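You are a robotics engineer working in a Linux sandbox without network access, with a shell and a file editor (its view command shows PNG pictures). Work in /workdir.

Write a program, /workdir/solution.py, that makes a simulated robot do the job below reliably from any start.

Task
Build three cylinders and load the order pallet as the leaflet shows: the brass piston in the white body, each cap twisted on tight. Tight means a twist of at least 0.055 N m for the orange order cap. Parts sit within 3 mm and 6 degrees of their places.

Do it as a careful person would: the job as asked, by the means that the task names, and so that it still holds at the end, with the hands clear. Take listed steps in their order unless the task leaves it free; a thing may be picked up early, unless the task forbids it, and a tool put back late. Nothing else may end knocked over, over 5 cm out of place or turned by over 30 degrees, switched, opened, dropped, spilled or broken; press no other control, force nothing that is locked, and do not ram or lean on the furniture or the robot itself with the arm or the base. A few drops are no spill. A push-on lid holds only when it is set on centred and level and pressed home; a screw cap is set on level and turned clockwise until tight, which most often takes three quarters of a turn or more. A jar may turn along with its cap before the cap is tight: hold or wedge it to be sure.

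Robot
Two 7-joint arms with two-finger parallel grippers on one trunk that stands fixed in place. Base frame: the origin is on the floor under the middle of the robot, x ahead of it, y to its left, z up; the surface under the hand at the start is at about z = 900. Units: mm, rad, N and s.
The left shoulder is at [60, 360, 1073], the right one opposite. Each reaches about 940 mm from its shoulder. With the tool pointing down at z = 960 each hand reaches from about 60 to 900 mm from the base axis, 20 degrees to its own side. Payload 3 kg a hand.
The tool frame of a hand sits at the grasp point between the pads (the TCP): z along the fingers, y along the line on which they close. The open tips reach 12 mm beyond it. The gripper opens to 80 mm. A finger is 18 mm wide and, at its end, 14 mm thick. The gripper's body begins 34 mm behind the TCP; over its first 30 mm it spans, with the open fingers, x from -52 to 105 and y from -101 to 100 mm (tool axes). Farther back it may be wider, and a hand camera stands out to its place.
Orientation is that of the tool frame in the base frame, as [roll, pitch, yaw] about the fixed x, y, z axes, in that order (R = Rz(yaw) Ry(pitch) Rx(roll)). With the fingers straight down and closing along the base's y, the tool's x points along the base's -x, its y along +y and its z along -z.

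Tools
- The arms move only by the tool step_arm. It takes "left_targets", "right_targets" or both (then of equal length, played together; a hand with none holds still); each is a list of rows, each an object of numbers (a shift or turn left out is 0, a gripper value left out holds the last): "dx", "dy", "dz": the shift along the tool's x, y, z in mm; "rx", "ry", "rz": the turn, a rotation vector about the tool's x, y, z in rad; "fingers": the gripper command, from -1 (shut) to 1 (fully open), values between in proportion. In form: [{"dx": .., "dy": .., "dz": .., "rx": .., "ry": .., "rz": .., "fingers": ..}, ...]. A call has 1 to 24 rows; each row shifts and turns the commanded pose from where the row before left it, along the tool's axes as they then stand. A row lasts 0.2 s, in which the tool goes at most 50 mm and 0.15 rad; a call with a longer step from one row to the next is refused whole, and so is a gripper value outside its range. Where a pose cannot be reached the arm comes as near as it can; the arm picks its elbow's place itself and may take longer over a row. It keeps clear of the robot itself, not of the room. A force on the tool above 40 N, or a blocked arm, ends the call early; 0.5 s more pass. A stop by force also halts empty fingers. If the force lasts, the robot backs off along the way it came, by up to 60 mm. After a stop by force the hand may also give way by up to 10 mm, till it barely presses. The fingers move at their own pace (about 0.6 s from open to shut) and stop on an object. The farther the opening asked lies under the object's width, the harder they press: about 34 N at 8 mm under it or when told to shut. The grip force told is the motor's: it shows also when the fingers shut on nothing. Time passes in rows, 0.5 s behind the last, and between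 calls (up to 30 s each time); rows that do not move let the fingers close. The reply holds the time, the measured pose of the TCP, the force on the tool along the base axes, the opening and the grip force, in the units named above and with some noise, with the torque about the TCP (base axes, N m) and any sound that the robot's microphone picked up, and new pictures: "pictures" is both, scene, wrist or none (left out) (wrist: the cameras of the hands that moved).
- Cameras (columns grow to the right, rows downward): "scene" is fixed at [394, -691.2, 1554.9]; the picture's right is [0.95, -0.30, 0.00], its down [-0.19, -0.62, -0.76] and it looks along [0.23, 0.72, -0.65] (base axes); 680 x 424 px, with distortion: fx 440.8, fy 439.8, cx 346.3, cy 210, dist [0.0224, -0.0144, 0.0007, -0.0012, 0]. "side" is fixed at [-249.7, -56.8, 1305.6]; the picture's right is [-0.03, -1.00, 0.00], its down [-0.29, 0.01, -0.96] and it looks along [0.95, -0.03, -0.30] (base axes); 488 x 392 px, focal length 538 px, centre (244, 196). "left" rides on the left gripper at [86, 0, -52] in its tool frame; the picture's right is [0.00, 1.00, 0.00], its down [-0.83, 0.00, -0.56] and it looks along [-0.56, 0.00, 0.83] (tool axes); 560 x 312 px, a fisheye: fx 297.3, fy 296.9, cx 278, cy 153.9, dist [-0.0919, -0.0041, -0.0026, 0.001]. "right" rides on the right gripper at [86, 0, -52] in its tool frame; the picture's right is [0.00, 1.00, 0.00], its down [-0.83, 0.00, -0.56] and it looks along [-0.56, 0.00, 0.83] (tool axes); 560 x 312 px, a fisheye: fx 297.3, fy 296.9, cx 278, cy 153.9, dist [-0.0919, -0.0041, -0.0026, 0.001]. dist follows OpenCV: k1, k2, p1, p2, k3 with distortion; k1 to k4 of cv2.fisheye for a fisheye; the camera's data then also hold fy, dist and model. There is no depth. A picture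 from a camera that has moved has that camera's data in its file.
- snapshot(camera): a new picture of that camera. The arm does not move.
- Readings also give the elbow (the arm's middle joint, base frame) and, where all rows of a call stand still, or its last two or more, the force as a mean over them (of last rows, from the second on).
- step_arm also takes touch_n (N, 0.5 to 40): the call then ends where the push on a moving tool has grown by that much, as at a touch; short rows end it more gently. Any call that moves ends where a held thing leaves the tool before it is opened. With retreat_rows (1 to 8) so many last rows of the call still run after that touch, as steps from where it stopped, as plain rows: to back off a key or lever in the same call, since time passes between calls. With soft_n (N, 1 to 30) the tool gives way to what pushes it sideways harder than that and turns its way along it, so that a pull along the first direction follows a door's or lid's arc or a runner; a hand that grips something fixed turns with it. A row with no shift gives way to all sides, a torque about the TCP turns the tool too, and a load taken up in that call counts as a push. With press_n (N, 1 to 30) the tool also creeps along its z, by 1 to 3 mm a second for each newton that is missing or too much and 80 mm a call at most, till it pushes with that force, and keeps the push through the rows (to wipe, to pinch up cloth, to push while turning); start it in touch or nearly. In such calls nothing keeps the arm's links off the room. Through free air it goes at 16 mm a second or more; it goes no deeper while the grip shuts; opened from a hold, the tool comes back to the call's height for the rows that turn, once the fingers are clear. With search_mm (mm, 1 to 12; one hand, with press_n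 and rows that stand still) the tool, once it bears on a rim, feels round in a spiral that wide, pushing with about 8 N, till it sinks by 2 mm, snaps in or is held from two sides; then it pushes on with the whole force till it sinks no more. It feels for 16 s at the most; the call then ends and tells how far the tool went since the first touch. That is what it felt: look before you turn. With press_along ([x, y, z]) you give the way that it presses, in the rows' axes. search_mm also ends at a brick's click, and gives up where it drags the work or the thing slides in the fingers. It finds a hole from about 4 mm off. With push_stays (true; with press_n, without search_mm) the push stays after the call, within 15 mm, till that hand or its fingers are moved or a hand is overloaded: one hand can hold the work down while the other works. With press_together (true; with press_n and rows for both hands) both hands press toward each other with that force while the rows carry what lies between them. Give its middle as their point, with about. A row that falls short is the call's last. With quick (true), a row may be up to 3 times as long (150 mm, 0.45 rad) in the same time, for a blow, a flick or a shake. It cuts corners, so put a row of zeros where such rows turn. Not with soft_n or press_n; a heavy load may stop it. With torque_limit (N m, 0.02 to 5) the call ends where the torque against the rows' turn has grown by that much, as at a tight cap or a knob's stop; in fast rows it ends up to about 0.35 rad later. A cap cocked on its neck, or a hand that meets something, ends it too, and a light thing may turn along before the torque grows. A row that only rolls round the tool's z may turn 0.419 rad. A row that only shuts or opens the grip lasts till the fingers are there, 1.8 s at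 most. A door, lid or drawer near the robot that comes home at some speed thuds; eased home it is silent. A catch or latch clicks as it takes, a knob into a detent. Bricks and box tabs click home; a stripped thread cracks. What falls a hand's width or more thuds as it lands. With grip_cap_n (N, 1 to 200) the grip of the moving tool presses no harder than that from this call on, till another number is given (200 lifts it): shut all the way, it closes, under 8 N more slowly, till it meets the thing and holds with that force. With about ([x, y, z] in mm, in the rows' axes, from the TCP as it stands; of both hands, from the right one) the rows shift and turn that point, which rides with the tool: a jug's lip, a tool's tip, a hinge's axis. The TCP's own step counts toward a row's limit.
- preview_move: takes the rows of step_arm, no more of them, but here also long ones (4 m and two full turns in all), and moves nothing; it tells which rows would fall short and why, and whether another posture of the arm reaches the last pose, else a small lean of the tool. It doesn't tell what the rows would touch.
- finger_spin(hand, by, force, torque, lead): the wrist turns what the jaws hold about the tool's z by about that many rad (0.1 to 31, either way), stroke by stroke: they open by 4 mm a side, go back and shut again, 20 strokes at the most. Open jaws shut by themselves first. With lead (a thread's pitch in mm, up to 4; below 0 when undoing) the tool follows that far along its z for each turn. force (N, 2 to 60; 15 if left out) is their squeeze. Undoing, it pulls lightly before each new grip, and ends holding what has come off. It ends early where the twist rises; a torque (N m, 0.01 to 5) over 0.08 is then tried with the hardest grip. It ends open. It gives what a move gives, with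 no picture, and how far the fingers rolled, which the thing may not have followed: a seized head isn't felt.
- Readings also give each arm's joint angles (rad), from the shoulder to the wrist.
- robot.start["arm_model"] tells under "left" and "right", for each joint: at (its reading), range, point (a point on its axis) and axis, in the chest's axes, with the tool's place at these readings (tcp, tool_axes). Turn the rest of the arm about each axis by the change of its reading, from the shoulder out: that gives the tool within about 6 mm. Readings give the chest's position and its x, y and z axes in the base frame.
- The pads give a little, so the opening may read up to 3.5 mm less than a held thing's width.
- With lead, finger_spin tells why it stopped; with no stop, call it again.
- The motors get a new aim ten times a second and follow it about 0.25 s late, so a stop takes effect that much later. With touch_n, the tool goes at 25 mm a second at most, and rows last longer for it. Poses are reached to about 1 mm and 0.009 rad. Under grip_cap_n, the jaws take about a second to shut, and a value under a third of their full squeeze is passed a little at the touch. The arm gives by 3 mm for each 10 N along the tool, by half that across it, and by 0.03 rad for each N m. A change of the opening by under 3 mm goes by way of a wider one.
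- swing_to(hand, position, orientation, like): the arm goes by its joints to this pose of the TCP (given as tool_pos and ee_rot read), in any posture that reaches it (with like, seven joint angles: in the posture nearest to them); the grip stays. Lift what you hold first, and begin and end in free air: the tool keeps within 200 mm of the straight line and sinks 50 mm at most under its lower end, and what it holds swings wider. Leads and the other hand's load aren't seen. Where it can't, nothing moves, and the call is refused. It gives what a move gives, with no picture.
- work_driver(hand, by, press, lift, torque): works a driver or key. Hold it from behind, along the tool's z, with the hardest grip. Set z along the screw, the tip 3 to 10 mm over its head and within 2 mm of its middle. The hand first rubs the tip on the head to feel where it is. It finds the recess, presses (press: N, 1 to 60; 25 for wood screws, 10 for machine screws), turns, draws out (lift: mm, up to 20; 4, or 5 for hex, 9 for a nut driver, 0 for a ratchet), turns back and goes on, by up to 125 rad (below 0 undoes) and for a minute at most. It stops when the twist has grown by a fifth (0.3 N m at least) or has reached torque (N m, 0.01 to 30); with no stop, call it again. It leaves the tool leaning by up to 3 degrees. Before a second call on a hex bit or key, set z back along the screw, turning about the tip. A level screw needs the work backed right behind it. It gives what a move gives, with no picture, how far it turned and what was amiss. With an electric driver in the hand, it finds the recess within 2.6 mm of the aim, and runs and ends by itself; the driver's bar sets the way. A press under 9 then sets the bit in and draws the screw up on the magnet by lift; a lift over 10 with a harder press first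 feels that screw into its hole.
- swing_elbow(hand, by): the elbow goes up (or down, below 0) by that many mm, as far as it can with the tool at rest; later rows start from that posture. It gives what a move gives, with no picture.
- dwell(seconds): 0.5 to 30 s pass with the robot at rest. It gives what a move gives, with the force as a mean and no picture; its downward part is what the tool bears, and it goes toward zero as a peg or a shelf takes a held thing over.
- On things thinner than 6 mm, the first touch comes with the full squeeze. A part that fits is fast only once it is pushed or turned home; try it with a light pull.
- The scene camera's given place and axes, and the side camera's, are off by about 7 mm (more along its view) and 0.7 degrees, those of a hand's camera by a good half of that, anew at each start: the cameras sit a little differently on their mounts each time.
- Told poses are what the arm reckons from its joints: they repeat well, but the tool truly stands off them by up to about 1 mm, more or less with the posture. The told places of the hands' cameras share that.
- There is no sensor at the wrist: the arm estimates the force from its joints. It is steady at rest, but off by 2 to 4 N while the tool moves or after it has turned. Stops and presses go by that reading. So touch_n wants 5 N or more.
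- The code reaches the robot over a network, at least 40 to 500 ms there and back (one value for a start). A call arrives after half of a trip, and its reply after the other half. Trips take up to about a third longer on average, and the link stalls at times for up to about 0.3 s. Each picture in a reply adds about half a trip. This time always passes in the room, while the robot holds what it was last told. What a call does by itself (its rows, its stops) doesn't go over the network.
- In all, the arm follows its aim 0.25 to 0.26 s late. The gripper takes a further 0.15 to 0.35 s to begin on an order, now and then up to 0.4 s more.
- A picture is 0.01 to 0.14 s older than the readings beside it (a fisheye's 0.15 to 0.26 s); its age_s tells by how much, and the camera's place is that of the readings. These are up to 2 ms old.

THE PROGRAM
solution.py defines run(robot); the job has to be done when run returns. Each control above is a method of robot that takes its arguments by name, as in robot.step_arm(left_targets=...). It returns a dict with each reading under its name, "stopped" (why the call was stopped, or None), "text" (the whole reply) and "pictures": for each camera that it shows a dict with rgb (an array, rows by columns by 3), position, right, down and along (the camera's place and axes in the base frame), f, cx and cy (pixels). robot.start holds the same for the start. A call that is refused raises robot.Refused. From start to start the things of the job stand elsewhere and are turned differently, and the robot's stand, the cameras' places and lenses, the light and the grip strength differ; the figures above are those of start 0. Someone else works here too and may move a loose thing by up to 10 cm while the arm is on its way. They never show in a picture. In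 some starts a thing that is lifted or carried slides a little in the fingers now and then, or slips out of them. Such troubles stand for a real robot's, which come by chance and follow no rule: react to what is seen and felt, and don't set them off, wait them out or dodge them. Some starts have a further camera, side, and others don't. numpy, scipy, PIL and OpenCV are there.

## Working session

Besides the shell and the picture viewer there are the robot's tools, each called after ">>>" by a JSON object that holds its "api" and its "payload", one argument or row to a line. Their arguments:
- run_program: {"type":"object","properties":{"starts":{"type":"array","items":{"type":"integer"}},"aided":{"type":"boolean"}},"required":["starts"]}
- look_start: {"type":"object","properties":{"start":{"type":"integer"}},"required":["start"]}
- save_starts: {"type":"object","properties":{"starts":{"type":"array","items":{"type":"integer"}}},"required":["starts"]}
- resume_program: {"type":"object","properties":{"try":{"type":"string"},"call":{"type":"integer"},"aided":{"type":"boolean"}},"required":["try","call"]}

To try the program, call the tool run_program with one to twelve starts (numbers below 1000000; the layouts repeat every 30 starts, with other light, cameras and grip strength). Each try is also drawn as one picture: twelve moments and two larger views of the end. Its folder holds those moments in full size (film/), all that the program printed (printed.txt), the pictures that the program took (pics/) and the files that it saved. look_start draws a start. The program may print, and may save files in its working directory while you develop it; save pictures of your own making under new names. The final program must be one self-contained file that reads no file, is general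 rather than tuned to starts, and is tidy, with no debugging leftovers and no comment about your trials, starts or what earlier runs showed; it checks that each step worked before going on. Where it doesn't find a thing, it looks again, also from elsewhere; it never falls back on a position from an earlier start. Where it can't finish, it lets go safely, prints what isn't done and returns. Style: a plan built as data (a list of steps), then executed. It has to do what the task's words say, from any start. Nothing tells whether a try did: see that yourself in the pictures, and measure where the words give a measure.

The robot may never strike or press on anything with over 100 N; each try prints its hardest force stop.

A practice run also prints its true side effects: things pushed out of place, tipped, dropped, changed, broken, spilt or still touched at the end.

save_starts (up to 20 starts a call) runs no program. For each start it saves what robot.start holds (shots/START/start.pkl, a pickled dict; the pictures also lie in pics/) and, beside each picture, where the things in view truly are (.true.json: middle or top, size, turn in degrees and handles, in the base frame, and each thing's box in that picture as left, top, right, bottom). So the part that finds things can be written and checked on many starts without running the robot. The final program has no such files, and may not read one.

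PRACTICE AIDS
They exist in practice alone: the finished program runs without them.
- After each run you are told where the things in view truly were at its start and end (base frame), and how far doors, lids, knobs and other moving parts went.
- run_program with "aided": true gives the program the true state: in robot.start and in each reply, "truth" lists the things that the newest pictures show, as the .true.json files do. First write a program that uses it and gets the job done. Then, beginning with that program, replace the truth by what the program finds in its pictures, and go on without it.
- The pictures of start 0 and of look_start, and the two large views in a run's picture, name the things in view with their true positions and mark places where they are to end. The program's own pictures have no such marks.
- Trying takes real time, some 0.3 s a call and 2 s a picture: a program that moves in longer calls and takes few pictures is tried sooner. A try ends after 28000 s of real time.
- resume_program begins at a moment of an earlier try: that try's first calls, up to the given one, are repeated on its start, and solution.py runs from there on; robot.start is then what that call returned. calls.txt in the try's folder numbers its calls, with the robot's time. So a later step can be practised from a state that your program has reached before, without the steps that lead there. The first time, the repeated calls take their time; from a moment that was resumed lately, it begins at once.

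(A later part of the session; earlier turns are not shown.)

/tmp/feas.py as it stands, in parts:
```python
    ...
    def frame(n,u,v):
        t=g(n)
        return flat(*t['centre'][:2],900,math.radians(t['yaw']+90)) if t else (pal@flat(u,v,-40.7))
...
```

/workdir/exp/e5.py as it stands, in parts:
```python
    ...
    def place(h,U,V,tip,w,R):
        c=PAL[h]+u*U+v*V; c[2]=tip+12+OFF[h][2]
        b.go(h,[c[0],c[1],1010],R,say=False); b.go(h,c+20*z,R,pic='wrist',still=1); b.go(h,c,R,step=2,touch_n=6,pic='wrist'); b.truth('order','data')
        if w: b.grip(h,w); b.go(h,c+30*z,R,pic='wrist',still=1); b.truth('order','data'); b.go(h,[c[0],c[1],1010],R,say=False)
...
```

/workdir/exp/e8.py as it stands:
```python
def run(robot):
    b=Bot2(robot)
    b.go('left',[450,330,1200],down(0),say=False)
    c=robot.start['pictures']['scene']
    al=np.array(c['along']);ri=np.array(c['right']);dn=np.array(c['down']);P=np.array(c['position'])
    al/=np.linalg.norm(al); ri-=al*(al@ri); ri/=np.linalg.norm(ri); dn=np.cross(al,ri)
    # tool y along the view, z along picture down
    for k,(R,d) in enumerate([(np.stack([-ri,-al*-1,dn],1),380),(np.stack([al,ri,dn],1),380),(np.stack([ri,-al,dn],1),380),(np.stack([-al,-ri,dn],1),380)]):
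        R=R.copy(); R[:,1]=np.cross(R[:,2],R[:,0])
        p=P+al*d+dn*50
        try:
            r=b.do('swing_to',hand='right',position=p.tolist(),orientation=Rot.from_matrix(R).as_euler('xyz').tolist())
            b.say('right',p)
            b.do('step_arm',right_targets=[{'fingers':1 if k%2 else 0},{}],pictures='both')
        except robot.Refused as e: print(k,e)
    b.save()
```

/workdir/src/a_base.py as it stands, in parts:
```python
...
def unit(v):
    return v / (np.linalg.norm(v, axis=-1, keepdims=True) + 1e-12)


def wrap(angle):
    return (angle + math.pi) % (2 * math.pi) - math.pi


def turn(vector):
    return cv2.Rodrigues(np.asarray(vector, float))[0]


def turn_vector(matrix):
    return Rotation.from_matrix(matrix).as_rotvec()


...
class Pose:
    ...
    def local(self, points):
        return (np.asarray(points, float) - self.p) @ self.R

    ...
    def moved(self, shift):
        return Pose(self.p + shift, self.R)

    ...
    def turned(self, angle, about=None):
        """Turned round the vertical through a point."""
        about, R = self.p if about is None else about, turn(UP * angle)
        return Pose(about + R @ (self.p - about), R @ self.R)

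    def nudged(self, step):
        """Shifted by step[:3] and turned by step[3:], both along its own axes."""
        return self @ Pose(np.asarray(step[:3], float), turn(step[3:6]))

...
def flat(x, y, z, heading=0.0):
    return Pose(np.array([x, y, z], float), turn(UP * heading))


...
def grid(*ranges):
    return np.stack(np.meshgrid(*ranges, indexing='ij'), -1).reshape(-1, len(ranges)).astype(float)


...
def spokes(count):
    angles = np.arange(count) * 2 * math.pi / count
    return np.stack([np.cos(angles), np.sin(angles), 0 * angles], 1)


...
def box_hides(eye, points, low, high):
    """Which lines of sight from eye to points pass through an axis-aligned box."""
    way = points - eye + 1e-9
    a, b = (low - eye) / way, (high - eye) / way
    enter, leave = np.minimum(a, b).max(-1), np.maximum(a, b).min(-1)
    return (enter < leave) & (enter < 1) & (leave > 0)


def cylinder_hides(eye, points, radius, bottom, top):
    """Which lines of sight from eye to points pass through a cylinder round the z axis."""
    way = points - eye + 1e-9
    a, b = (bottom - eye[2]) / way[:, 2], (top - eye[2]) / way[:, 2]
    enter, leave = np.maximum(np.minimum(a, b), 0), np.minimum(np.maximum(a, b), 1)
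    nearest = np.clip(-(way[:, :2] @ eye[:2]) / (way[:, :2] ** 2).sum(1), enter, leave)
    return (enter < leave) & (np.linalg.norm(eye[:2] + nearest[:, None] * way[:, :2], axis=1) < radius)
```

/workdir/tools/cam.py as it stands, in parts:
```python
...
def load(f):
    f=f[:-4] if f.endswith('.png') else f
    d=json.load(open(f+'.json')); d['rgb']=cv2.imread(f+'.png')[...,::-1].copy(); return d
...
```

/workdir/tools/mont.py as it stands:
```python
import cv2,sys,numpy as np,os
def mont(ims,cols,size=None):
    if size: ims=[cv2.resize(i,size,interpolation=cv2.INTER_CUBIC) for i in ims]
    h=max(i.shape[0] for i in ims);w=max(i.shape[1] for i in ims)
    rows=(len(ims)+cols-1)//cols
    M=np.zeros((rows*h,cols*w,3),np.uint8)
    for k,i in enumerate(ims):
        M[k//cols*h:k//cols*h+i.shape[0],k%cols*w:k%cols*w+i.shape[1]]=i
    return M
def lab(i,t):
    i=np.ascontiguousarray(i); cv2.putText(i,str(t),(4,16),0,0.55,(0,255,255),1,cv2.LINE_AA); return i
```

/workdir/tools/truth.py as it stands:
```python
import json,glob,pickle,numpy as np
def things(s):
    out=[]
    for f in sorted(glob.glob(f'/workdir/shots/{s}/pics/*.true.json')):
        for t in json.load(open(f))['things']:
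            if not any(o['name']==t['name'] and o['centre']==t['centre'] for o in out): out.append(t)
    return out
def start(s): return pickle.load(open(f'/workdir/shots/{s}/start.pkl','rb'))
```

View /tmp/a.png

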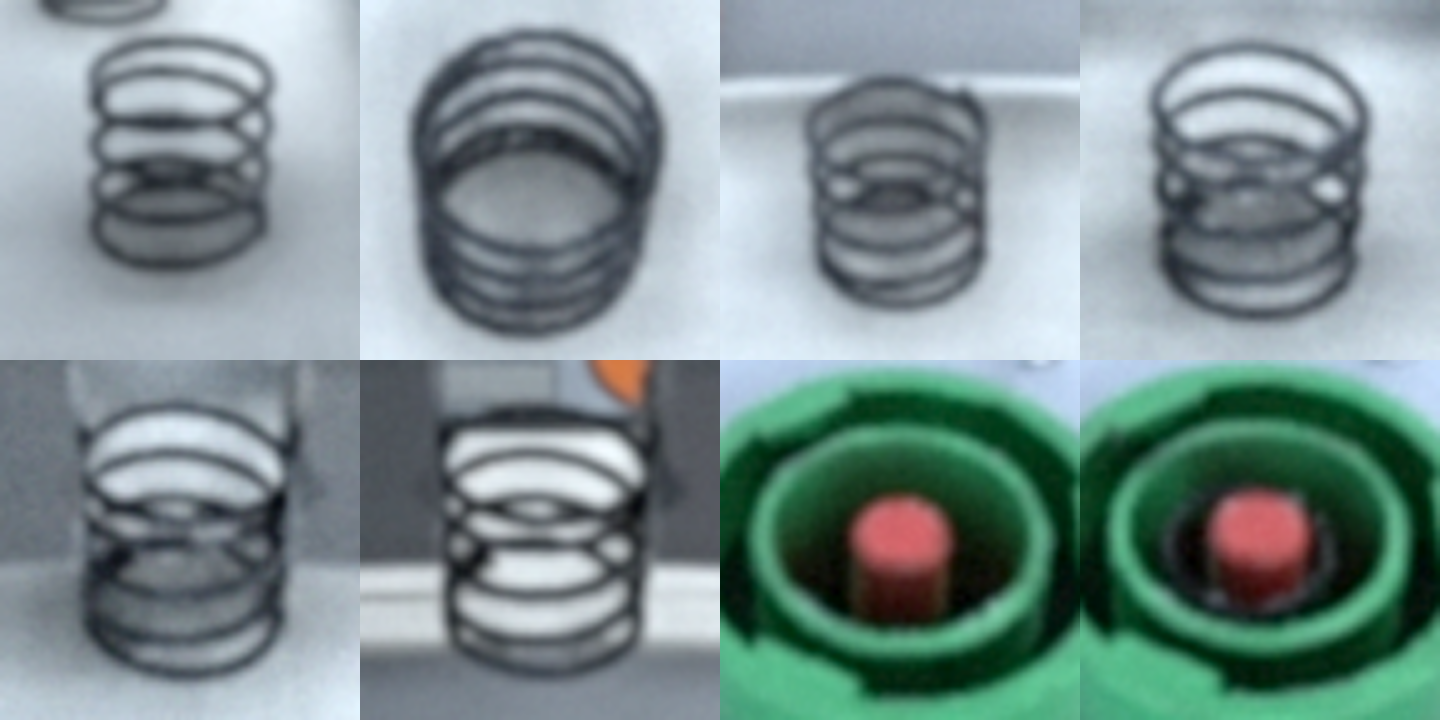

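```bash
cd /workdir; cat > src/b_vision.py <<'E'

# ---------------------------------------------------------------- pictures

# hue and its tolerance in degrees, least and most saturation
COLOURS = {
    'red': (1, 10, 0.40, 9), 'orange': (20, 9, 0.55, 9), 'brass': (45, 14, 0.27, 0.80),
    'yellow': (46, 11, 0.64, 9), 'beige': (39, 16, 0.18, 0.62),
    'green': (137, 40, 0.25, 9), 'blue': (-139, 28, 0.42, 9),
}
CHROMA = np.array([[1, -0.5, -0.5], [0, 0.866, -0.866]], np.float32)


def ramp(x, width):
    return np.clip(0.5 + x / width, 0, 1)


def white_balance(rgb):
    """Channel gains that make most of a picture grey."""
    pixels = rgb[::4, ::4].reshape(-1, 3).astype(np.float32)
    pixels = pixels[(pixels.min(1) > 25) & (pixels.max(1) < 250)]
    if len(pixels) < 100:
        return np.ones(3, np.float32)
    return 1 / np.median(pixels / pixels.mean(1, keepdims=True), axis=0)


class View:
    """A picture, its camera, and the things known to block its sight."""

    def __init__(self, picture, balance=None):
        self.lens = {key: picture.get(key) for key in ('f', 'fy', 'cx', 'cy', 'dist', 'model')}
        self.rgb = picture['rgb'].astype(np.float32) * (white_balance(picture['rgb']) if balance is None else balance)
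        u, _, v = np.linalg.svd(np.array([picture['right'], picture['down'], picture['along']], float).T)
        self.told = self.camera = Pose(np.array(picture['position'], float), u @ v)
        self.blockers, self.layers = [], {}

    def project(self, points, camera=None):
        q, lens = (camera or self.camera).local(points), self.lens
        r = np.hypot(q[..., 0], q[..., 1]) + 1e-9
        if lens['model'] == 'fisheye':
            angle, k = np.minimum(np.arctan2(r, q[..., 2]), 1.5), lens['dist']
            a2 = angle * angle
            scale = angle * (1 + a2 * (k[0] + a2 * (k[1] + a2 * (k[2] + a2 * k[3])))) / r
        else:
            scale = 1 / np.maximum(q[..., 2], r / 3)
            if lens['dist'] is not None:
                a2 = np.minimum((r * scale) ** 2, 1)
                scale = scale * (1 + a2 * (lens['dist'][0] + a2 * lens['dist'][1]))
        return np.stack([lens['f'] * scale * q[..., 0] + lens['cx'],
                         (lens['fy'] or lens['f']) * scale * q[..., 1] + lens['cy']], -1)

    def shows(self, pixels, border=5):
        height, width = self.rgb.shape[:2]
        x, y = pixels[..., 0], pixels[..., 1]
        inside = (x > border) & (x < width - border) & (y > border) & (y < height - border)
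        if self.lens['model'] == 'fisheye':
            inside &= np.hypot(x - self.lens['cx'], y - self.lens['cy']) < 0.92 * self.lens['f']
        return inside

    def sees(self, points, blockers=()):
        seen = self.shows(self.project(points))
        for blocker in (*self.blockers, *blockers):
            seen &= ~blocker.hides(self.camera.p, points)
        return seen

    def layer(self, tone, linear=False):
        """How much each pixel has this tone; a linear layer keeps blurred edges in their true place."""
        if (tone, linear) not in self.layers:
            self.layers[tone, linear] = self.make_layer(tone, linear).astype(np.float32)
        return self.layers[tone, linear]

    def make_layer(self, tone, linear):
        if tone in ('light', 'dark'):
            grey, sign = self.rgb.mean(2), 1 if tone == 'light' else -1
            return sign * (grey if linear else 2.5 * np.log(cv2.GaussianBlur(grey, (0, 0), 0.6) + 12))
        hue, tolerance, least, most = COLOURS[tone]
        along = np.array([math.cos(math.radians(hue)), math.sin(math.radians(hue))], np.float32)
        if linear:
            return self.rgb @ (along @ CHROMA)
        smooth = cv2.GaussianBlur(self.rgb, (0, 0), 0.7)
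        chroma = smooth @ CHROMA.T
        strength, aside = chroma @ along, np.abs(chroma @ [-along[1], along[0]])
        saturation = strength / (smooth.mean(2) + 4)
        return (ramp(tolerance - np.degrees(np.arctan2(aside, strength)), 0.6 * tolerance)
                * ramp(saturation - least, 0.6 * least) * ramp(most - saturation, 0.15))


def sample(image, pixels):
    shape = pixels.shape[:-1]
    rows = pixels.reshape(shape[0], -1, 2).astype(np.float32)
    values = cv2.remap(image, rows, None, cv2.INTER_LINEAR, borderMode=cv2.BORDER_REPLICATE)
    return values.reshape(shape + image.shape[2:])


# ---------------------------------------------------------------- shapes

def facing(points, tangents, outward, eye):
    """Edge points with tangents so directed that the edge's own tone lies on one side in every picture."""
    side = np.sign((np.cross(tangents, outward) * (eye - points)).sum(1))
    return points, tangents * side[:, None]


def ring(x, y, z, radius, count):
    """A level circle as points, tangents and outward directions; a radius below 0 turns it inside out."""
    out = spokes(count)
    return [x, y, z] + abs(radius) * out, np.cross(UP, out), math.copysign(1, radius) * out


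def line(a, b, outward, step):
    count = max(3, round(math.dist(a, b) / step))
    points = np.linspace(a, b, 2 * count + 1)[1::2]
    return points, np.tile(unit(np.subtract(b, a)), (count, 1)), np.tile(np.asarray(outward, float), (count, 1))


def rectangle(x0, x1, y0, y1, z, step, corner=1.5):
    return [line([x0, y0 + corner, z], [x0, y1 - corner, z], [-1, 0, 0], step),
            line([x1, y0 + corner, z], [x1, y1 - corner, z], [1, 0, 0], step),
            line([x0 + corner, y0, z], [x1 - corner, y0, z], [0, -1, 0], step),
            line([x0 + corner, y1, z], [x1 - corner, y1, z], [0, 1, 0], step)]


def joined(pieces):
    return [np.vstack(arrays) for arrays in zip(*pieces)]


class Drawing:
    """Fixed edges by tone, the boxes that block sight, and points of the surface."""

    def __init__(self, strokes, boxes, cloud):
        self.strokes = {tone: joined(pieces) for tone, pieces in strokes.items()}
        self.boxes, self.cloud = np.array(boxes, float), cloud

    def edges(self, eye):
        return [(tone, *facing(*stroke, eye)) for tone, stroke in self.strokes.items()]

    def hides(self, eye, points):
        hidden = np.zeros(len(points), bool)
        for low, high in self.boxes:
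            hidden |= box_hides(eye, points, low, high)
        return hidden


class Lathe:
    """A stack of cylinders (radius, bottom, top) of one tone, with rings drawn on its top face."""

    def __init__(self, tone, stack, rings=(), outline=True):
        self.tone, self.stack, self.rings, self.outline = tone, stack, rings, outline
        self.radius, self.height = max(c[0] for c in stack), stack[-1][2]
        self.cloud = np.vstack([spokes(max(6, round(1.5 * r))) * r + UP * z for radius, bottom, top in stack
                                for r in span(radius, 0, 7) for z in ((bottom, top) if r == radius else (top,))])

    def hides(self, eye, points, margin=1.0, skip=None):
        hidden = np.zeros(len(points), bool)
        for index, (radius, bottom, top) in enumerate(self.stack):
            if index != skip:
                hidden |= cylinder_hides(eye, points, radius + margin, bottom - margin, top + margin)
        return hidden

    def silhouette(self, eye):
        pieces = []
        for index, (radius, bottom, top) in enumerate(self.stack):
            own = []
            for z, up in ((bottom, -1), (top, 1)):
                points, tangents, out = ring(0, 0, z, radius, int(12 + 1.8 * radius))
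                keep = ((out * (eye - points)).sum(1) > 0) != (up * (eye[2] - z) > 0)
                own.append((points[keep], tangents[keep], out[keep] + up * UP))
            distance = math.hypot(eye[0], eye[1])
            for side in (-1, 1) if distance > 1.5 * radius else ():
                angle = math.atan2(eye[1], eye[0]) + side * math.acos(radius / distance)
                out = np.array([math.cos(angle), math.sin(angle), 0])
                own.append(line(radius * out + UP * bottom, radius * out + UP * top, out, 2.5))
            points, tangents, out = joined(own)
            free = cylinder_free = np.ones(len(points), bool)
            if len(self.stack) > 1:
                free = cylinder_free & ~self.hides(eye, eye + 2 * (points - eye), 0.6, skip=index)
            pieces.append((points[free], tangents[free], out[free]))
        return joined(pieces)

    def edges(self, eye):
        found = [(self.tone, *facing(*self.silhouette(eye), eye))] if self.outline else []
        if self.rings and eye[2] > self.height + 0.25 * math.hypot(eye[0], eye[1]):
            circles = joined([ring(0, 0, self.height, r, int(8 + 1.4 * abs(r))) for r in self.rings])
            found.append(('light', *facing(*circles, eye)))
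        return found


@dataclass(eq=False)
class Thing:
    shape: object
    pose: Pose
    name: str = ''
    score: float = 0.0

    def hides(self, eye, points):
        return self.shape.hides(self.pose.local(eye), self.pose.local(points))

    @property
    def cloud(self):
        return self.pose(self.shape.cloud)

    @property
    def middle(self):
        return self.pose(UP * self.shape.height / 2)


# ---------------------------------------------------------------- fitting shapes to pictures

def visible_edges(shape, pose, view, blockers):
    """The edges that this view should show, in the shape's frame, and their share of all edges."""
    edges, total = [], 0
    for tone, points, tangents in shape.edges(pose.local(view.camera.p)):
        seen = view.sees(pose(points), blockers)
        total += len(points)
        if seen.any():
            edges.append((tone, points[seen], tangents[seen]))
    return edges, sum(len(edge[1]) for edge in edges) / max(total, 1)


def pixels_and_normals(view, points, tangents):
    pixels = view.project(points)
    along = unit(view.project(points + 0.2 * tangents) - pixels)
    return pixels, np.stack([-along[..., 1], along[..., 0]], -1)


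def contrast(shape, pose, shifts, views, blockers=(), reach=1.6):
    """How well the views show the shape's edges, from -1 to 1, for each shift of the pose."""
    total, count = np.zeros(len(shifts)), 0
    for view in views:
        for tone, points, tangents in visible_edges(shape, pose, view, blockers)[0]:
            pixels, normals = pixels_and_normals(view, pose(points) + shifts[:, None], tangents @ pose.R.T)
            layer = view.layer(tone)
            step = sample(layer, pixels - reach * normals) - sample(layer, pixels + reach * normals)
            total += (np.tanh(2 * step) * view.shows(pixels)).sum(1)
            count += len(points)
    return total / max(count, 20)


def search(shape, poses, radius, step, views, blockers=(), reach=1.6):
    """The best of these poses, each shifted sideways by up to radius, with its contrast."""
    offsets = np.arange(-(radius // step), radius // step + 1) * step
    shifts, best = grid(offsets, offsets, [0]), (-1.0, poses[0])
    for pose in poses:
        scores = contrast(shape, pose, shifts, views, blockers, reach)
        if scores.max() > best[0]:
            best = scores.max(), pose.moved(shifts[scores.argmax()])
    return best


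def find_edges(shape, pose, view, blockers, reach):
    """Looks across each expected edge: the points found, their pixels and normals, and how many were sought."""
    steps, found, sought = np.arange(-reach - 2, reach + 2.1, 0.5), [], 0
    for tone, points, tangents in visible_edges(shape, pose, view, blockers)[0]:
        pixels, normals = pixels_and_normals(view, pose(points), tangents @ pose.R.T)
        across = pixels[:, None] + steps[:, None] * normals[:, None]
        slope = -2 * gaussian_filter1d(sample(view.layer(tone, True), across), 1.4, axis=1, order=1)
        slope /= sample(view.layer('light', True), across).mean(1, keepdims=True) + 20
        rows, peak = np.arange(len(points)), 4 + slope[:, 4:-4].argmax(1)
        before, at, after = (slope[rows, peak + k] for k in (-1, 0, 1))
        offset = steps[peak] + 0.25 * (before - after) / np.minimum(before - 2 * at + after, -1e-6)
        good = (at > 0.025) & (at >= before) & (at >= after)
        if tone in COLOURS:
            good &= sample(view.layer(tone), pixels + (offset[:, None] - 2) * normals) > 0.3
        found.append((points[good], (pixels + offset[:, None] * normals)[good], normals[good]))
        sought += len(points)
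    return (*(joined(found) if found else (np.zeros((0, 3)), np.zeros((0, 2)), np.zeros((0, 2)))), sought)


def misses(view, pose, marks, camera=None):
    points, pixels, normals, _ = marks
    return ((view.project(pose(points), camera) - pixels) * normals).sum(1)


def solve(errors, x, spread, scale):
    """Robust least squares on pixel errors; each unknown is drawn toward 0 within its spread."""
    free = spread > 0

    def residuals(y):
        full = np.zeros(len(x))
        full[free] = y * spread[free]
        e = errors(full)
        return np.concatenate([np.sign(e) * scale * np.sqrt(np.log1p((e / scale) ** 2)), y])

    result = np.zeros(len(x))
    result[free] = least_squares(residuals, x[free] / spread[free], max_nfev=12, xtol=1e-3).x * spread[free]
    return result


def refine(shape, pose, spread, views, blockers=(), reaches=(4, 2.5, 2), prior=None):
    """The pose that fits the edges best, and the share of the edges that lie where it puts them."""
    prior, spread = prior or pose, np.asarray(spread, float)
    x = np.concatenate([prior.local(pose.p), turn_vector(prior.R.T @ pose.R)])
    for reach in reaches:
        marks = [find_edges(shape, prior.nudged(x), view, blockers, reach) for view in views]

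        def errors(y):
            tried = prior.nudged(y)
            return np.concatenate([misses(view, tried, m) for view, m in zip(views, marks)])

        x = solve(errors, x, spread, reach / 3)
    return prior.nudged(x), (np.abs(errors(x)) < 1.1).sum() / max(sum(m[3] for m in marks), 20)
E
cat > src/b2_things.py <<'E'

# ---------------------------------------------------------------- the things of the job

PALLET_HEIGHT, POCKET_DEPTH, POCKET_RADIUS = 40.7, 6.2, 20.5
TRAY_FLOOR, TRAY_RIM = 4.0, 9.0
POCKETS = {'green': (32.9, 57.35), 'white': (32.9, -57.35), 'blue': (-32.9, -57.35), 'carrier': (-32.9, 57.35)}

PALLET = Drawing(
    {'dark': [ring(x, y, 0, POCKET_RADIUS, 36) for x, y in POCKETS.values()] + [ring(0, 0, 0, 2.4, 8)],
     'green': rectangle(30.1, 50.05, -22, 22, 0, 3),
     'light': rectangle(-51.4, -38.4, -28.1, 24.05, 0, 3)},
    [[[-56, -84, -PALLET_HEIGHT], [56, 84, -0.3]], [[-62, -89, -PALLET_HEIGHT], [62, 89, -12]]],
    np.vstack([grid(span(-55, 55, 5), span(-83, 83, 5), [0]),
               grid([-61, 61], span(-88, 88, 5), [-12, -26]), grid(span(-61, 61, 5), [-88, 88], [-12, -26])]))


def tray(tone, depth, width):
    x, y = depth / 2, width / 2
    rim = np.vstack([grid([-x, 3 - x, x - 3, x], span(-y, y, 3), [TRAY_RIM]),
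                     grid(span(-x, x, 3), [-y, 3 - y, y - 3, y], [TRAY_RIM])])
    shape = Drawing({tone: rectangle(-x, x, -y, y, TRAY_RIM - 1, 8, corner=10)}, [], rim)
    shape.half = np.array([x, y])
    return shape


class Easel(Drawing):
    """The leaflet on its stand: a roof shape whose frame lies under the ridge."""
    DEPTH, WIDTH, HEIGHT = 96.5, 210.0, 265.0

    def __init__(self):
        x, y, z = self.DEPTH, self.WIDTH, self.HEIGHT
        roof = grid(span(-x, x, 3), span(-y, y, 10))
        sides = [line([-x, side * y, 0], [-x / 2, side * y, z / 2], [0, side, 0], 7) for side in (-1, 1)]
        super().__init__({'light': [line([-x, -y, 1], [-x, y, 1], [-1, 0, -1], 10), *sides]}, [],
                         np.column_stack([roof, z * (1 - np.abs(roof[:, 0]) / x)]))

    def hides(self, eye, points):
        hidden = np.zeros(len(points), bool)
        for z in span(15, self.HEIGHT, 20):
            x = self.DEPTH * (1 - (z - 15) / self.HEIGHT) + 3
            hidden |= box_hides(eye, points, np.array([-x, -self.WIDTH - 3, -5]), np.array([x, self.WIDTH + 3, z]))
        return hidden


EASEL = Easel()
PARTS_TRAY, BODY_TRAY = tray('light', 156, 200), tray('beige', 156, 124)
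KEY_SET = Drawing(
    {'red': [line([-18, -50, 0], [-18, 50, 0], [-1, 0, -1], 5), line([18, -50, 28], [18, 50, 28], [1, 0, 1], 5),
             *(line([-18, y, 0], [-18, y, 28], [0, y, 0], 4) for y in (-52.5, 52.5))]},
    [[[-20, -55, -2], [20, 55, 30]]], grid(span(-18, 18, 4), span(-52.5, 52.5, 4), [28]))


@dataclass(frozen=True, eq=False)
class Kind:
    shape: Lathe
    hold: float
    """Height of the finger tips over the foot when it is gripped."""
    width: float
    """Width at that height."""


def body(tone, height, bore):
    rings = (19.8, -17, 12.15, -bore) if tone == 'light' else (-17, 12.15, -bore)
    return Lathe(tone, [(19.8, 0, height)], rings, outline=True)


KINDS = {
    'blue body': Kind(body('blue', 25, 10.5), 13, 39.6),
    'white body': Kind(body('light', 22, 8.65), 12, 39.6),
    'green body': Kind(body('green', 25, 10.5), 13, 39.6),
    'data carrier': Kind(Lathe('yellow', [(20, 0, 18)]), 10, 40),
    'brass piston': Kind(Lathe('brass', [(7.9, 0, 4), (3.75, 4, 21)]), 14, 7.5),
    'red piston': Kind(Lathe('red', [(9.8, 0, 4), (3.75, 4, 21)]), 14, 7.5),
    'spring': Kind(Lathe('dark', [(7.25, 0, 14)]), 8, 14.5),
    'cap': Kind(Lathe('orange', [(14.5, 0, 4.2), (20, 4.2, 8.3)]), 5.3, 40),
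}
E
cat > src/d_find.py <<'E'

# ---------------------------------------------------------------- finding things

def peaks(image, smooth, apart, least, most):
    """Rows and columns of the highest local maxima."""
    image = cv2.GaussianBlur(image, (0, 0), smooth)
    top = (image >= cv2.dilate(image, np.ones((apart, apart), np.uint8))) & (image > least)
    rows, columns = np.nonzero(top)
    order = np.argsort(-image[rows, columns])[:most]
    return list(zip(rows[order], columns[order]))


def plane(frame, xs, ys, z=0.0):
    return frame(grid(xs, ys, [z])).reshape(len(xs), len(ys), 3)


def pallet_guesses(views, top):
    """Poses of the pallet, the likeliest first, from patches that may be its green label."""
    guesses, label = [], np.array([40.0, 0, 0])
    for view in views:
        points = plane(flat(0, 0, top), np.arange(100, 1100, 3), np.arange(-800, 800, 3))
        pixels = view.project(points)
        green = sample(view.layer('green'), pixels) * view.shows(pixels)
        for row, column in peaks(green, 3, 13, 0.35, 8):
            poses = [Pose(points[row, column] - turn(UP * a) @ label, turn(UP * a))
                     for a in np.radians(np.arange(0, 360, 10))]
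            _, pose = search(PALLET, poses, 3, 3, [view], reach=3.5)
            poses = [pose.turned(a, pose(label)) for a in np.radians([-4, -2, 0, 2, 4])]
            guesses.append(search(PALLET, poses, 3, 1, [view], reach=2))
    return sorted(guesses, key=lambda guess: -guess[0])
E
cat > tools/lib.py <<'E'
import sys,glob,os,time,pickle,json; sys.path.insert(0,'/workdir/tools')
from truth import things,start
from mont import mont,lab
exec(''.join(open(f).read() for f in sorted(glob.glob('/workdir/src/[a-y]*.py'))))
np.set_printoptions(precision=2,suppress=True,linewidth=170)
def loadpic(f):
    f=f[:-4] if f.endswith('.png') else f
    d=json.load(open(f+'.json')); d['rgb']=cv2.imread(f+'.png')[...,::-1].copy(); return d
def canvas(view,k=3):
    im=np.clip(view.rgb[...,::-1]*(150/max(60,np.percentile(view.rgb,80))),0,255).astype(np.uint8)
    return cv2.resize(im,None,fx=k,fy=k,interpolation=cv2.INTER_CUBIC)
def draw(im,view,shape,pose,k=3,col=(255,0,255),blockers=()):
    for tone,P,T in visible_edges(shape,pose,view,blockers)[0]:
        for q in view.project(pose(P)): cv2.circle(im,tuple(int(round(v)) for v in (q+.5)*k-.5),1,col,-1)
def crop(im,view,p,r,k=3):
    q=((view.project(np.asarray(p))+.5)*k).astype(int); return cv2.getRectSubPix(im,(2*r,2*r),tuple(map(float,q)))[::-1,::-1].copy()
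def truepallet(s):
    s%=30
    p=[t for t in things(s) if t['name']=='order pallet']
    p=p[0] if p else {'centre':{13:(653,-136),15:(583,-136)}[s],'yaw':135}
    return flat(*p['centre'][:2],940.7,math.radians(p['yaw']+180))
E
cat > /tmp/t1.py <<'E'
exec(open('/workdir/tools/lib.py').read())
for s in range(30):
    t0=time.time(); S=start(s); P=truepallet(s); o=[]
    for c in S['pictures']:
        g=pallet_guesses([View(S['pictures'][c])],940.7)
        good=[x for x in g if gap(x[1].p,P.p)<25 and abs(wrap(x[1].heading-P.heading))<.15]
        bad=[x for x in g if x not in good]
        o.append('%s %.2f/%.2f'%(c,good[0][0] if good else 0,bad[0][0] if bad else 0))
    print(s,o,'%.1fs'%(time.time()-t0))
E
python3 /tmp/t1.py
```

```text
Traceback (most recent call last):
  File "/tmp/t1.py", line 1, in <module>
    exec(open('/workdir/tools/lib.py').read())
    ~~~~^^^^^^^^^^^^^^^^^^^^^^^^^^^^^^^^^^^^^^
  File "<string>", line 4, in <module>
  File "<string>", line 148, in <module>
NameError: name 'Drawing' is not defined
```

```bash
cd /workdir; mv src/b_vision.py src/b1_vision.py; python3 /tmp/t1.py
```

```text
0 ['scene 0.00/0.20', 'right 0.00/0.22', 'left 0.00/0.19', 'side 0.00/0.21'] 1.0s
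1 ['scene 0.00/0.21', 'right 0.00/0.21', 'left 0.00/0.22', 'side 0.00/0.27'] 0.9s
2 ['scene 0.00/0.25', 'right 0.00/0.29', 'left 0.00/0.22', 'side 0.00/0.18'] 0.7s
3 ['scene 0.00/0.22', 'right 0.00/0.17', 'left 0.00/0.20', 'side 0.00/0.14'] 0.7s
4 ['scene 0.00/0.25', 'right 0.00/0.29', 'left 0.00/0.29', 'side 0.00/0.27'] 1.0s
5 ['scene 0.00/0.16', 'right 0.00/0.20', 'left 0.00/0.24', 'side 0.00/0.18'] 0.9s
6 ['scene 0.00/0.23', 'right 0.00/0.25', 'left 0.00/0.18', 'side 0.00/0.17'] 0.9s
7 ['scene 0.00/0.20', 'right 0.00/0.14', 'left 0.00/0.19', 'side 0.00/0.31'] 1.0s
8 ['scene 0.00/0.25', 'right 0.00/0.26', 'left 0.00/0.22', 'side 0.00/0.25'] 1.1s
9 ['scene 0.00/0.24', 'right 0.00/0.25', 'left 0.00/0.19', 'side 0.00/0.32'] 0.9s
10 ['scene 0.00/0.21', 'right 0.00/0.18', 'left 0.00/0.23', 'side 0.00/0.21'] 1.1s
11 ['scene 0.00/0.19', 'right 0.00/0.17', 'left 0.00/0.19', 'side 0.00/0.26'] 0.6s
12 ['scene 0.00/0.19', 'right 0.00/0.26', 'left 0.00/0.25', 'side 0.00/0.31'] 0.6s
13 ['scene 0.00/0.24', 'right 0.00/0.27', 'left 0.00/0.22', 'side 0.00/0.25'] 0.6s
14 ['scene 0.00/0.21', 'right 0.00/0.30', 'left 0.00/0.24', 'side 0.00/0.25'] 0.6s
15 ['scene 0.00/0.21', 'right 0.00/0.26', 'left 0.00/0.18', 'side 0.00/0.31'] 0.6s
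16 ['scene 0.00/0.21', 'right 0.00/0.23', 'left 0.00/0.17', 'side 0.00/0.21'] 0.7s
17 ['scene 0.00/0.22', 'right 0.00/0.21', 'left 0.00/0.18', 'side 0.00/0.20'] 0.6s
18 ['scene 0.00/0.28', 'right 0.00/0.18', 'left 0.00/0.23', 'side 0.00/0.17'] 1.0s
19 ['scene 0.00/0.19', 'right 0.00/0.28', 'left 0.00/0.16', 'side 0.00/0.28'] 0.8s
20 ['scene 0.00/0.24', 'right 0.00/0.17', 'left 0.00/0.19', 'side 0.00/0.26'] 1.0s
21 ['scene 0.00/0.28', 'right 0.00/0.16', 'left 0.00/0.25', 'side 0.00/0.30'] 1.0s
22 ['scene 0.00/0.20', 'right 0.00/0.28', 'left 0.00/0.23', 'side 0.00/0.24'] 0.8s
23 ['scene 0.00/0.22', 'right 0.00/0.20', 'left 0.00/0.21', 'side 0.00/0.26'] 0.7s
24 ['scene 0.00/0.24', 'right 0.00/0.20', 'left 0.00/0.20', 'side 0.00/0.25'] 0.9s
25 ['scene 0.00/0.22', 'right 0.00/0.20', 'left 0.00/0.23', 'side 0.00/0.16'] 1.0s
26 ['scene 0.00/0.17', 'right 0.00/0.14', 'left 0.00/0.23', 'side 0.00/0.31'] 0.8s
27 ['scene 0.00/0.26', 'right 0.00/0.18', 'left 0.00/0.26', 'side 0.00/0.20'] 1.0s
28 ['scene 0.00/0.23', 'right 0.00/0.18', 'left 0.00/0.18', 'side 0.00/0.33'] 1.0s
29 ['scene 0.00/0.23', 'right 0.00/0.27', 'left 0.00/0.19', 'side 0.00/0.13'] 0.9s
```

```bash
cd /workdir; sed -i 's/(np.cross(tangents, outward) \* (eye - points))/(np.cross(tangents, outward) * (points - eye))/' src/b1_vision.py; python3 /tmp/t1.py
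```

```text
0 ['scene 0.75/0.22', 'right 0.74/0.26', 'left 0.72/0.35', 'side 0.00/0.78'] 0.8s
1 ['scene 0.78/0.23', 'right 0.81/0.25', 'left 0.73/0.33', 'side 0.75/0.32'] 0.6s
2 ['scene 0.81/0.28', 'right 0.00/0.50', 'left 0.71/0.31', 'side 0.77/0.23'] 0.6s
3 ['scene 0.74/0.37', 'right 0.77/0.24', 'left 0.67/0.39', 'side 0.75/0.24'] 0.9s
4 ['scene 0.72/0.28', 'right 0.81/0.24', 'left 0.77/0.29', 'side 0.00/0.40'] 0.7s
5 ['scene 0.69/0.26', 'right 0.80/0.31', 'left 0.76/0.33', 'side 0.64/0.33'] 0.7s
6 ['scene 0.74/0.32', 'right 0.53/0.29', 'left 0.75/0.38', 'side 0.74/0.28'] 0.6s
7 ['scene 0.68/0.30', 'right 0.78/0.21', 'left 0.72/0.30', 'side 0.00/0.37'] 0.7s
8 ['scene 0.00/0.52', 'right 0.77/0.35', 'left 0.80/0.65', 'side 0.81/0.27'] 0.7s
9 ['scene 0.68/0.30', 'right 0.74/0.25', 'left 0.64/0.30', 'side 0.77/0.34'] 0.5s
10 ['scene 0.74/0.34', 'right 0.83/0.27', 'left 0.78/0.64', 'side 0.78/0.32'] 0.7s
11 ['scene 0.78/0.33', 'right 0.85/0.37', 'left 0.72/0.26', 'side 0.00/0.36'] 0.6s
12 ['scene 0.74/0.28', 'right 0.75/0.24', 'left 0.72/0.23', 'side 0.00/0.43'] 0.6s
13 ['scene 0.00/0.74', 'right 0.79/0.24', 'left 0.72/0.36', 'side 0.67/0.45'] 0.6s
14 ['scene 0.73/0.40', 'right 0.75/0.25', 'left 0.74/0.27', 'side 0.77/0.31'] 0.6s
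15 ['scene 0.77/0.22', 'right 0.75/0.19', 'left 0.75/0.11', 'side 0.00/0.42'] 0.5s
16 ['scene 0.71/0.33', 'right 0.82/0.22', 'left 0.74/0.26', 'side 0.00/0.41'] 0.7s
17 ['scene 0.72/0.24', 'right 0.57/0.23', 'left 0.82/0.23', 'side 0.78/0.35'] 0.7s
18 ['scene 0.67/0.24', 'right 0.77/0.27', 'left 0.72/0.33', 'side 0.69/0.39'] 0.6s
19 ['scene 0.73/0.23', 'right 0.74/0.34', 'left 0.00/0.50', 'side 0.00/0.41'] 0.5s
20 ['scene 0.75/0.28', 'right 0.74/0.28', 'left 0.71/0.46', 'side 0.66/0.24'] 0.7s
21 ['scene 0.80/0.27', 'right 0.76/0.42', 'left 0.77/0.58', 'side 0.65/0.18'] 0.7s
22 ['scene 0.74/0.30', 'right 0.81/0.21', 'left 0.74/0.28', 'side 0.72/0.24'] 0.6s
23 ['scene 0.77/0.28', 'right 0.65/0.23', 'left 0.84/0.32', 'side 0.75/0.26'] 0.6s
24 ['scene 0.63/0.24', 'right 0.80/0.23', 'left 0.75/0.28', 'side 0.67/0.21'] 0.6s
25 ['scene 0.70/0.30', 'right 0.63/0.28', 'left 0.00/0.50', 'side 0.72/0.16'] 0.8s
26 ['scene 0.75/0.26', 'right 0.72/0.23', 'left 0.00/0.29', 'side 0.00/0.50'] 0.6s
27 ['scene 0.73/0.20', 'right 0.77/0.47', 'left 0.75/0.31', 'side 0.73/0.36'] 0.6s
28 ['scene 0.73/0.36', 'right 0.74/0.31', 'left 0.79/0.29', 'side 0.00/0.44'] 0.6s
29 ['scene 0.70/0.28', 'right 0.79/0.33', 'left 0.00/0.50', 'side 0.78/0.24'] 0.6s
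```

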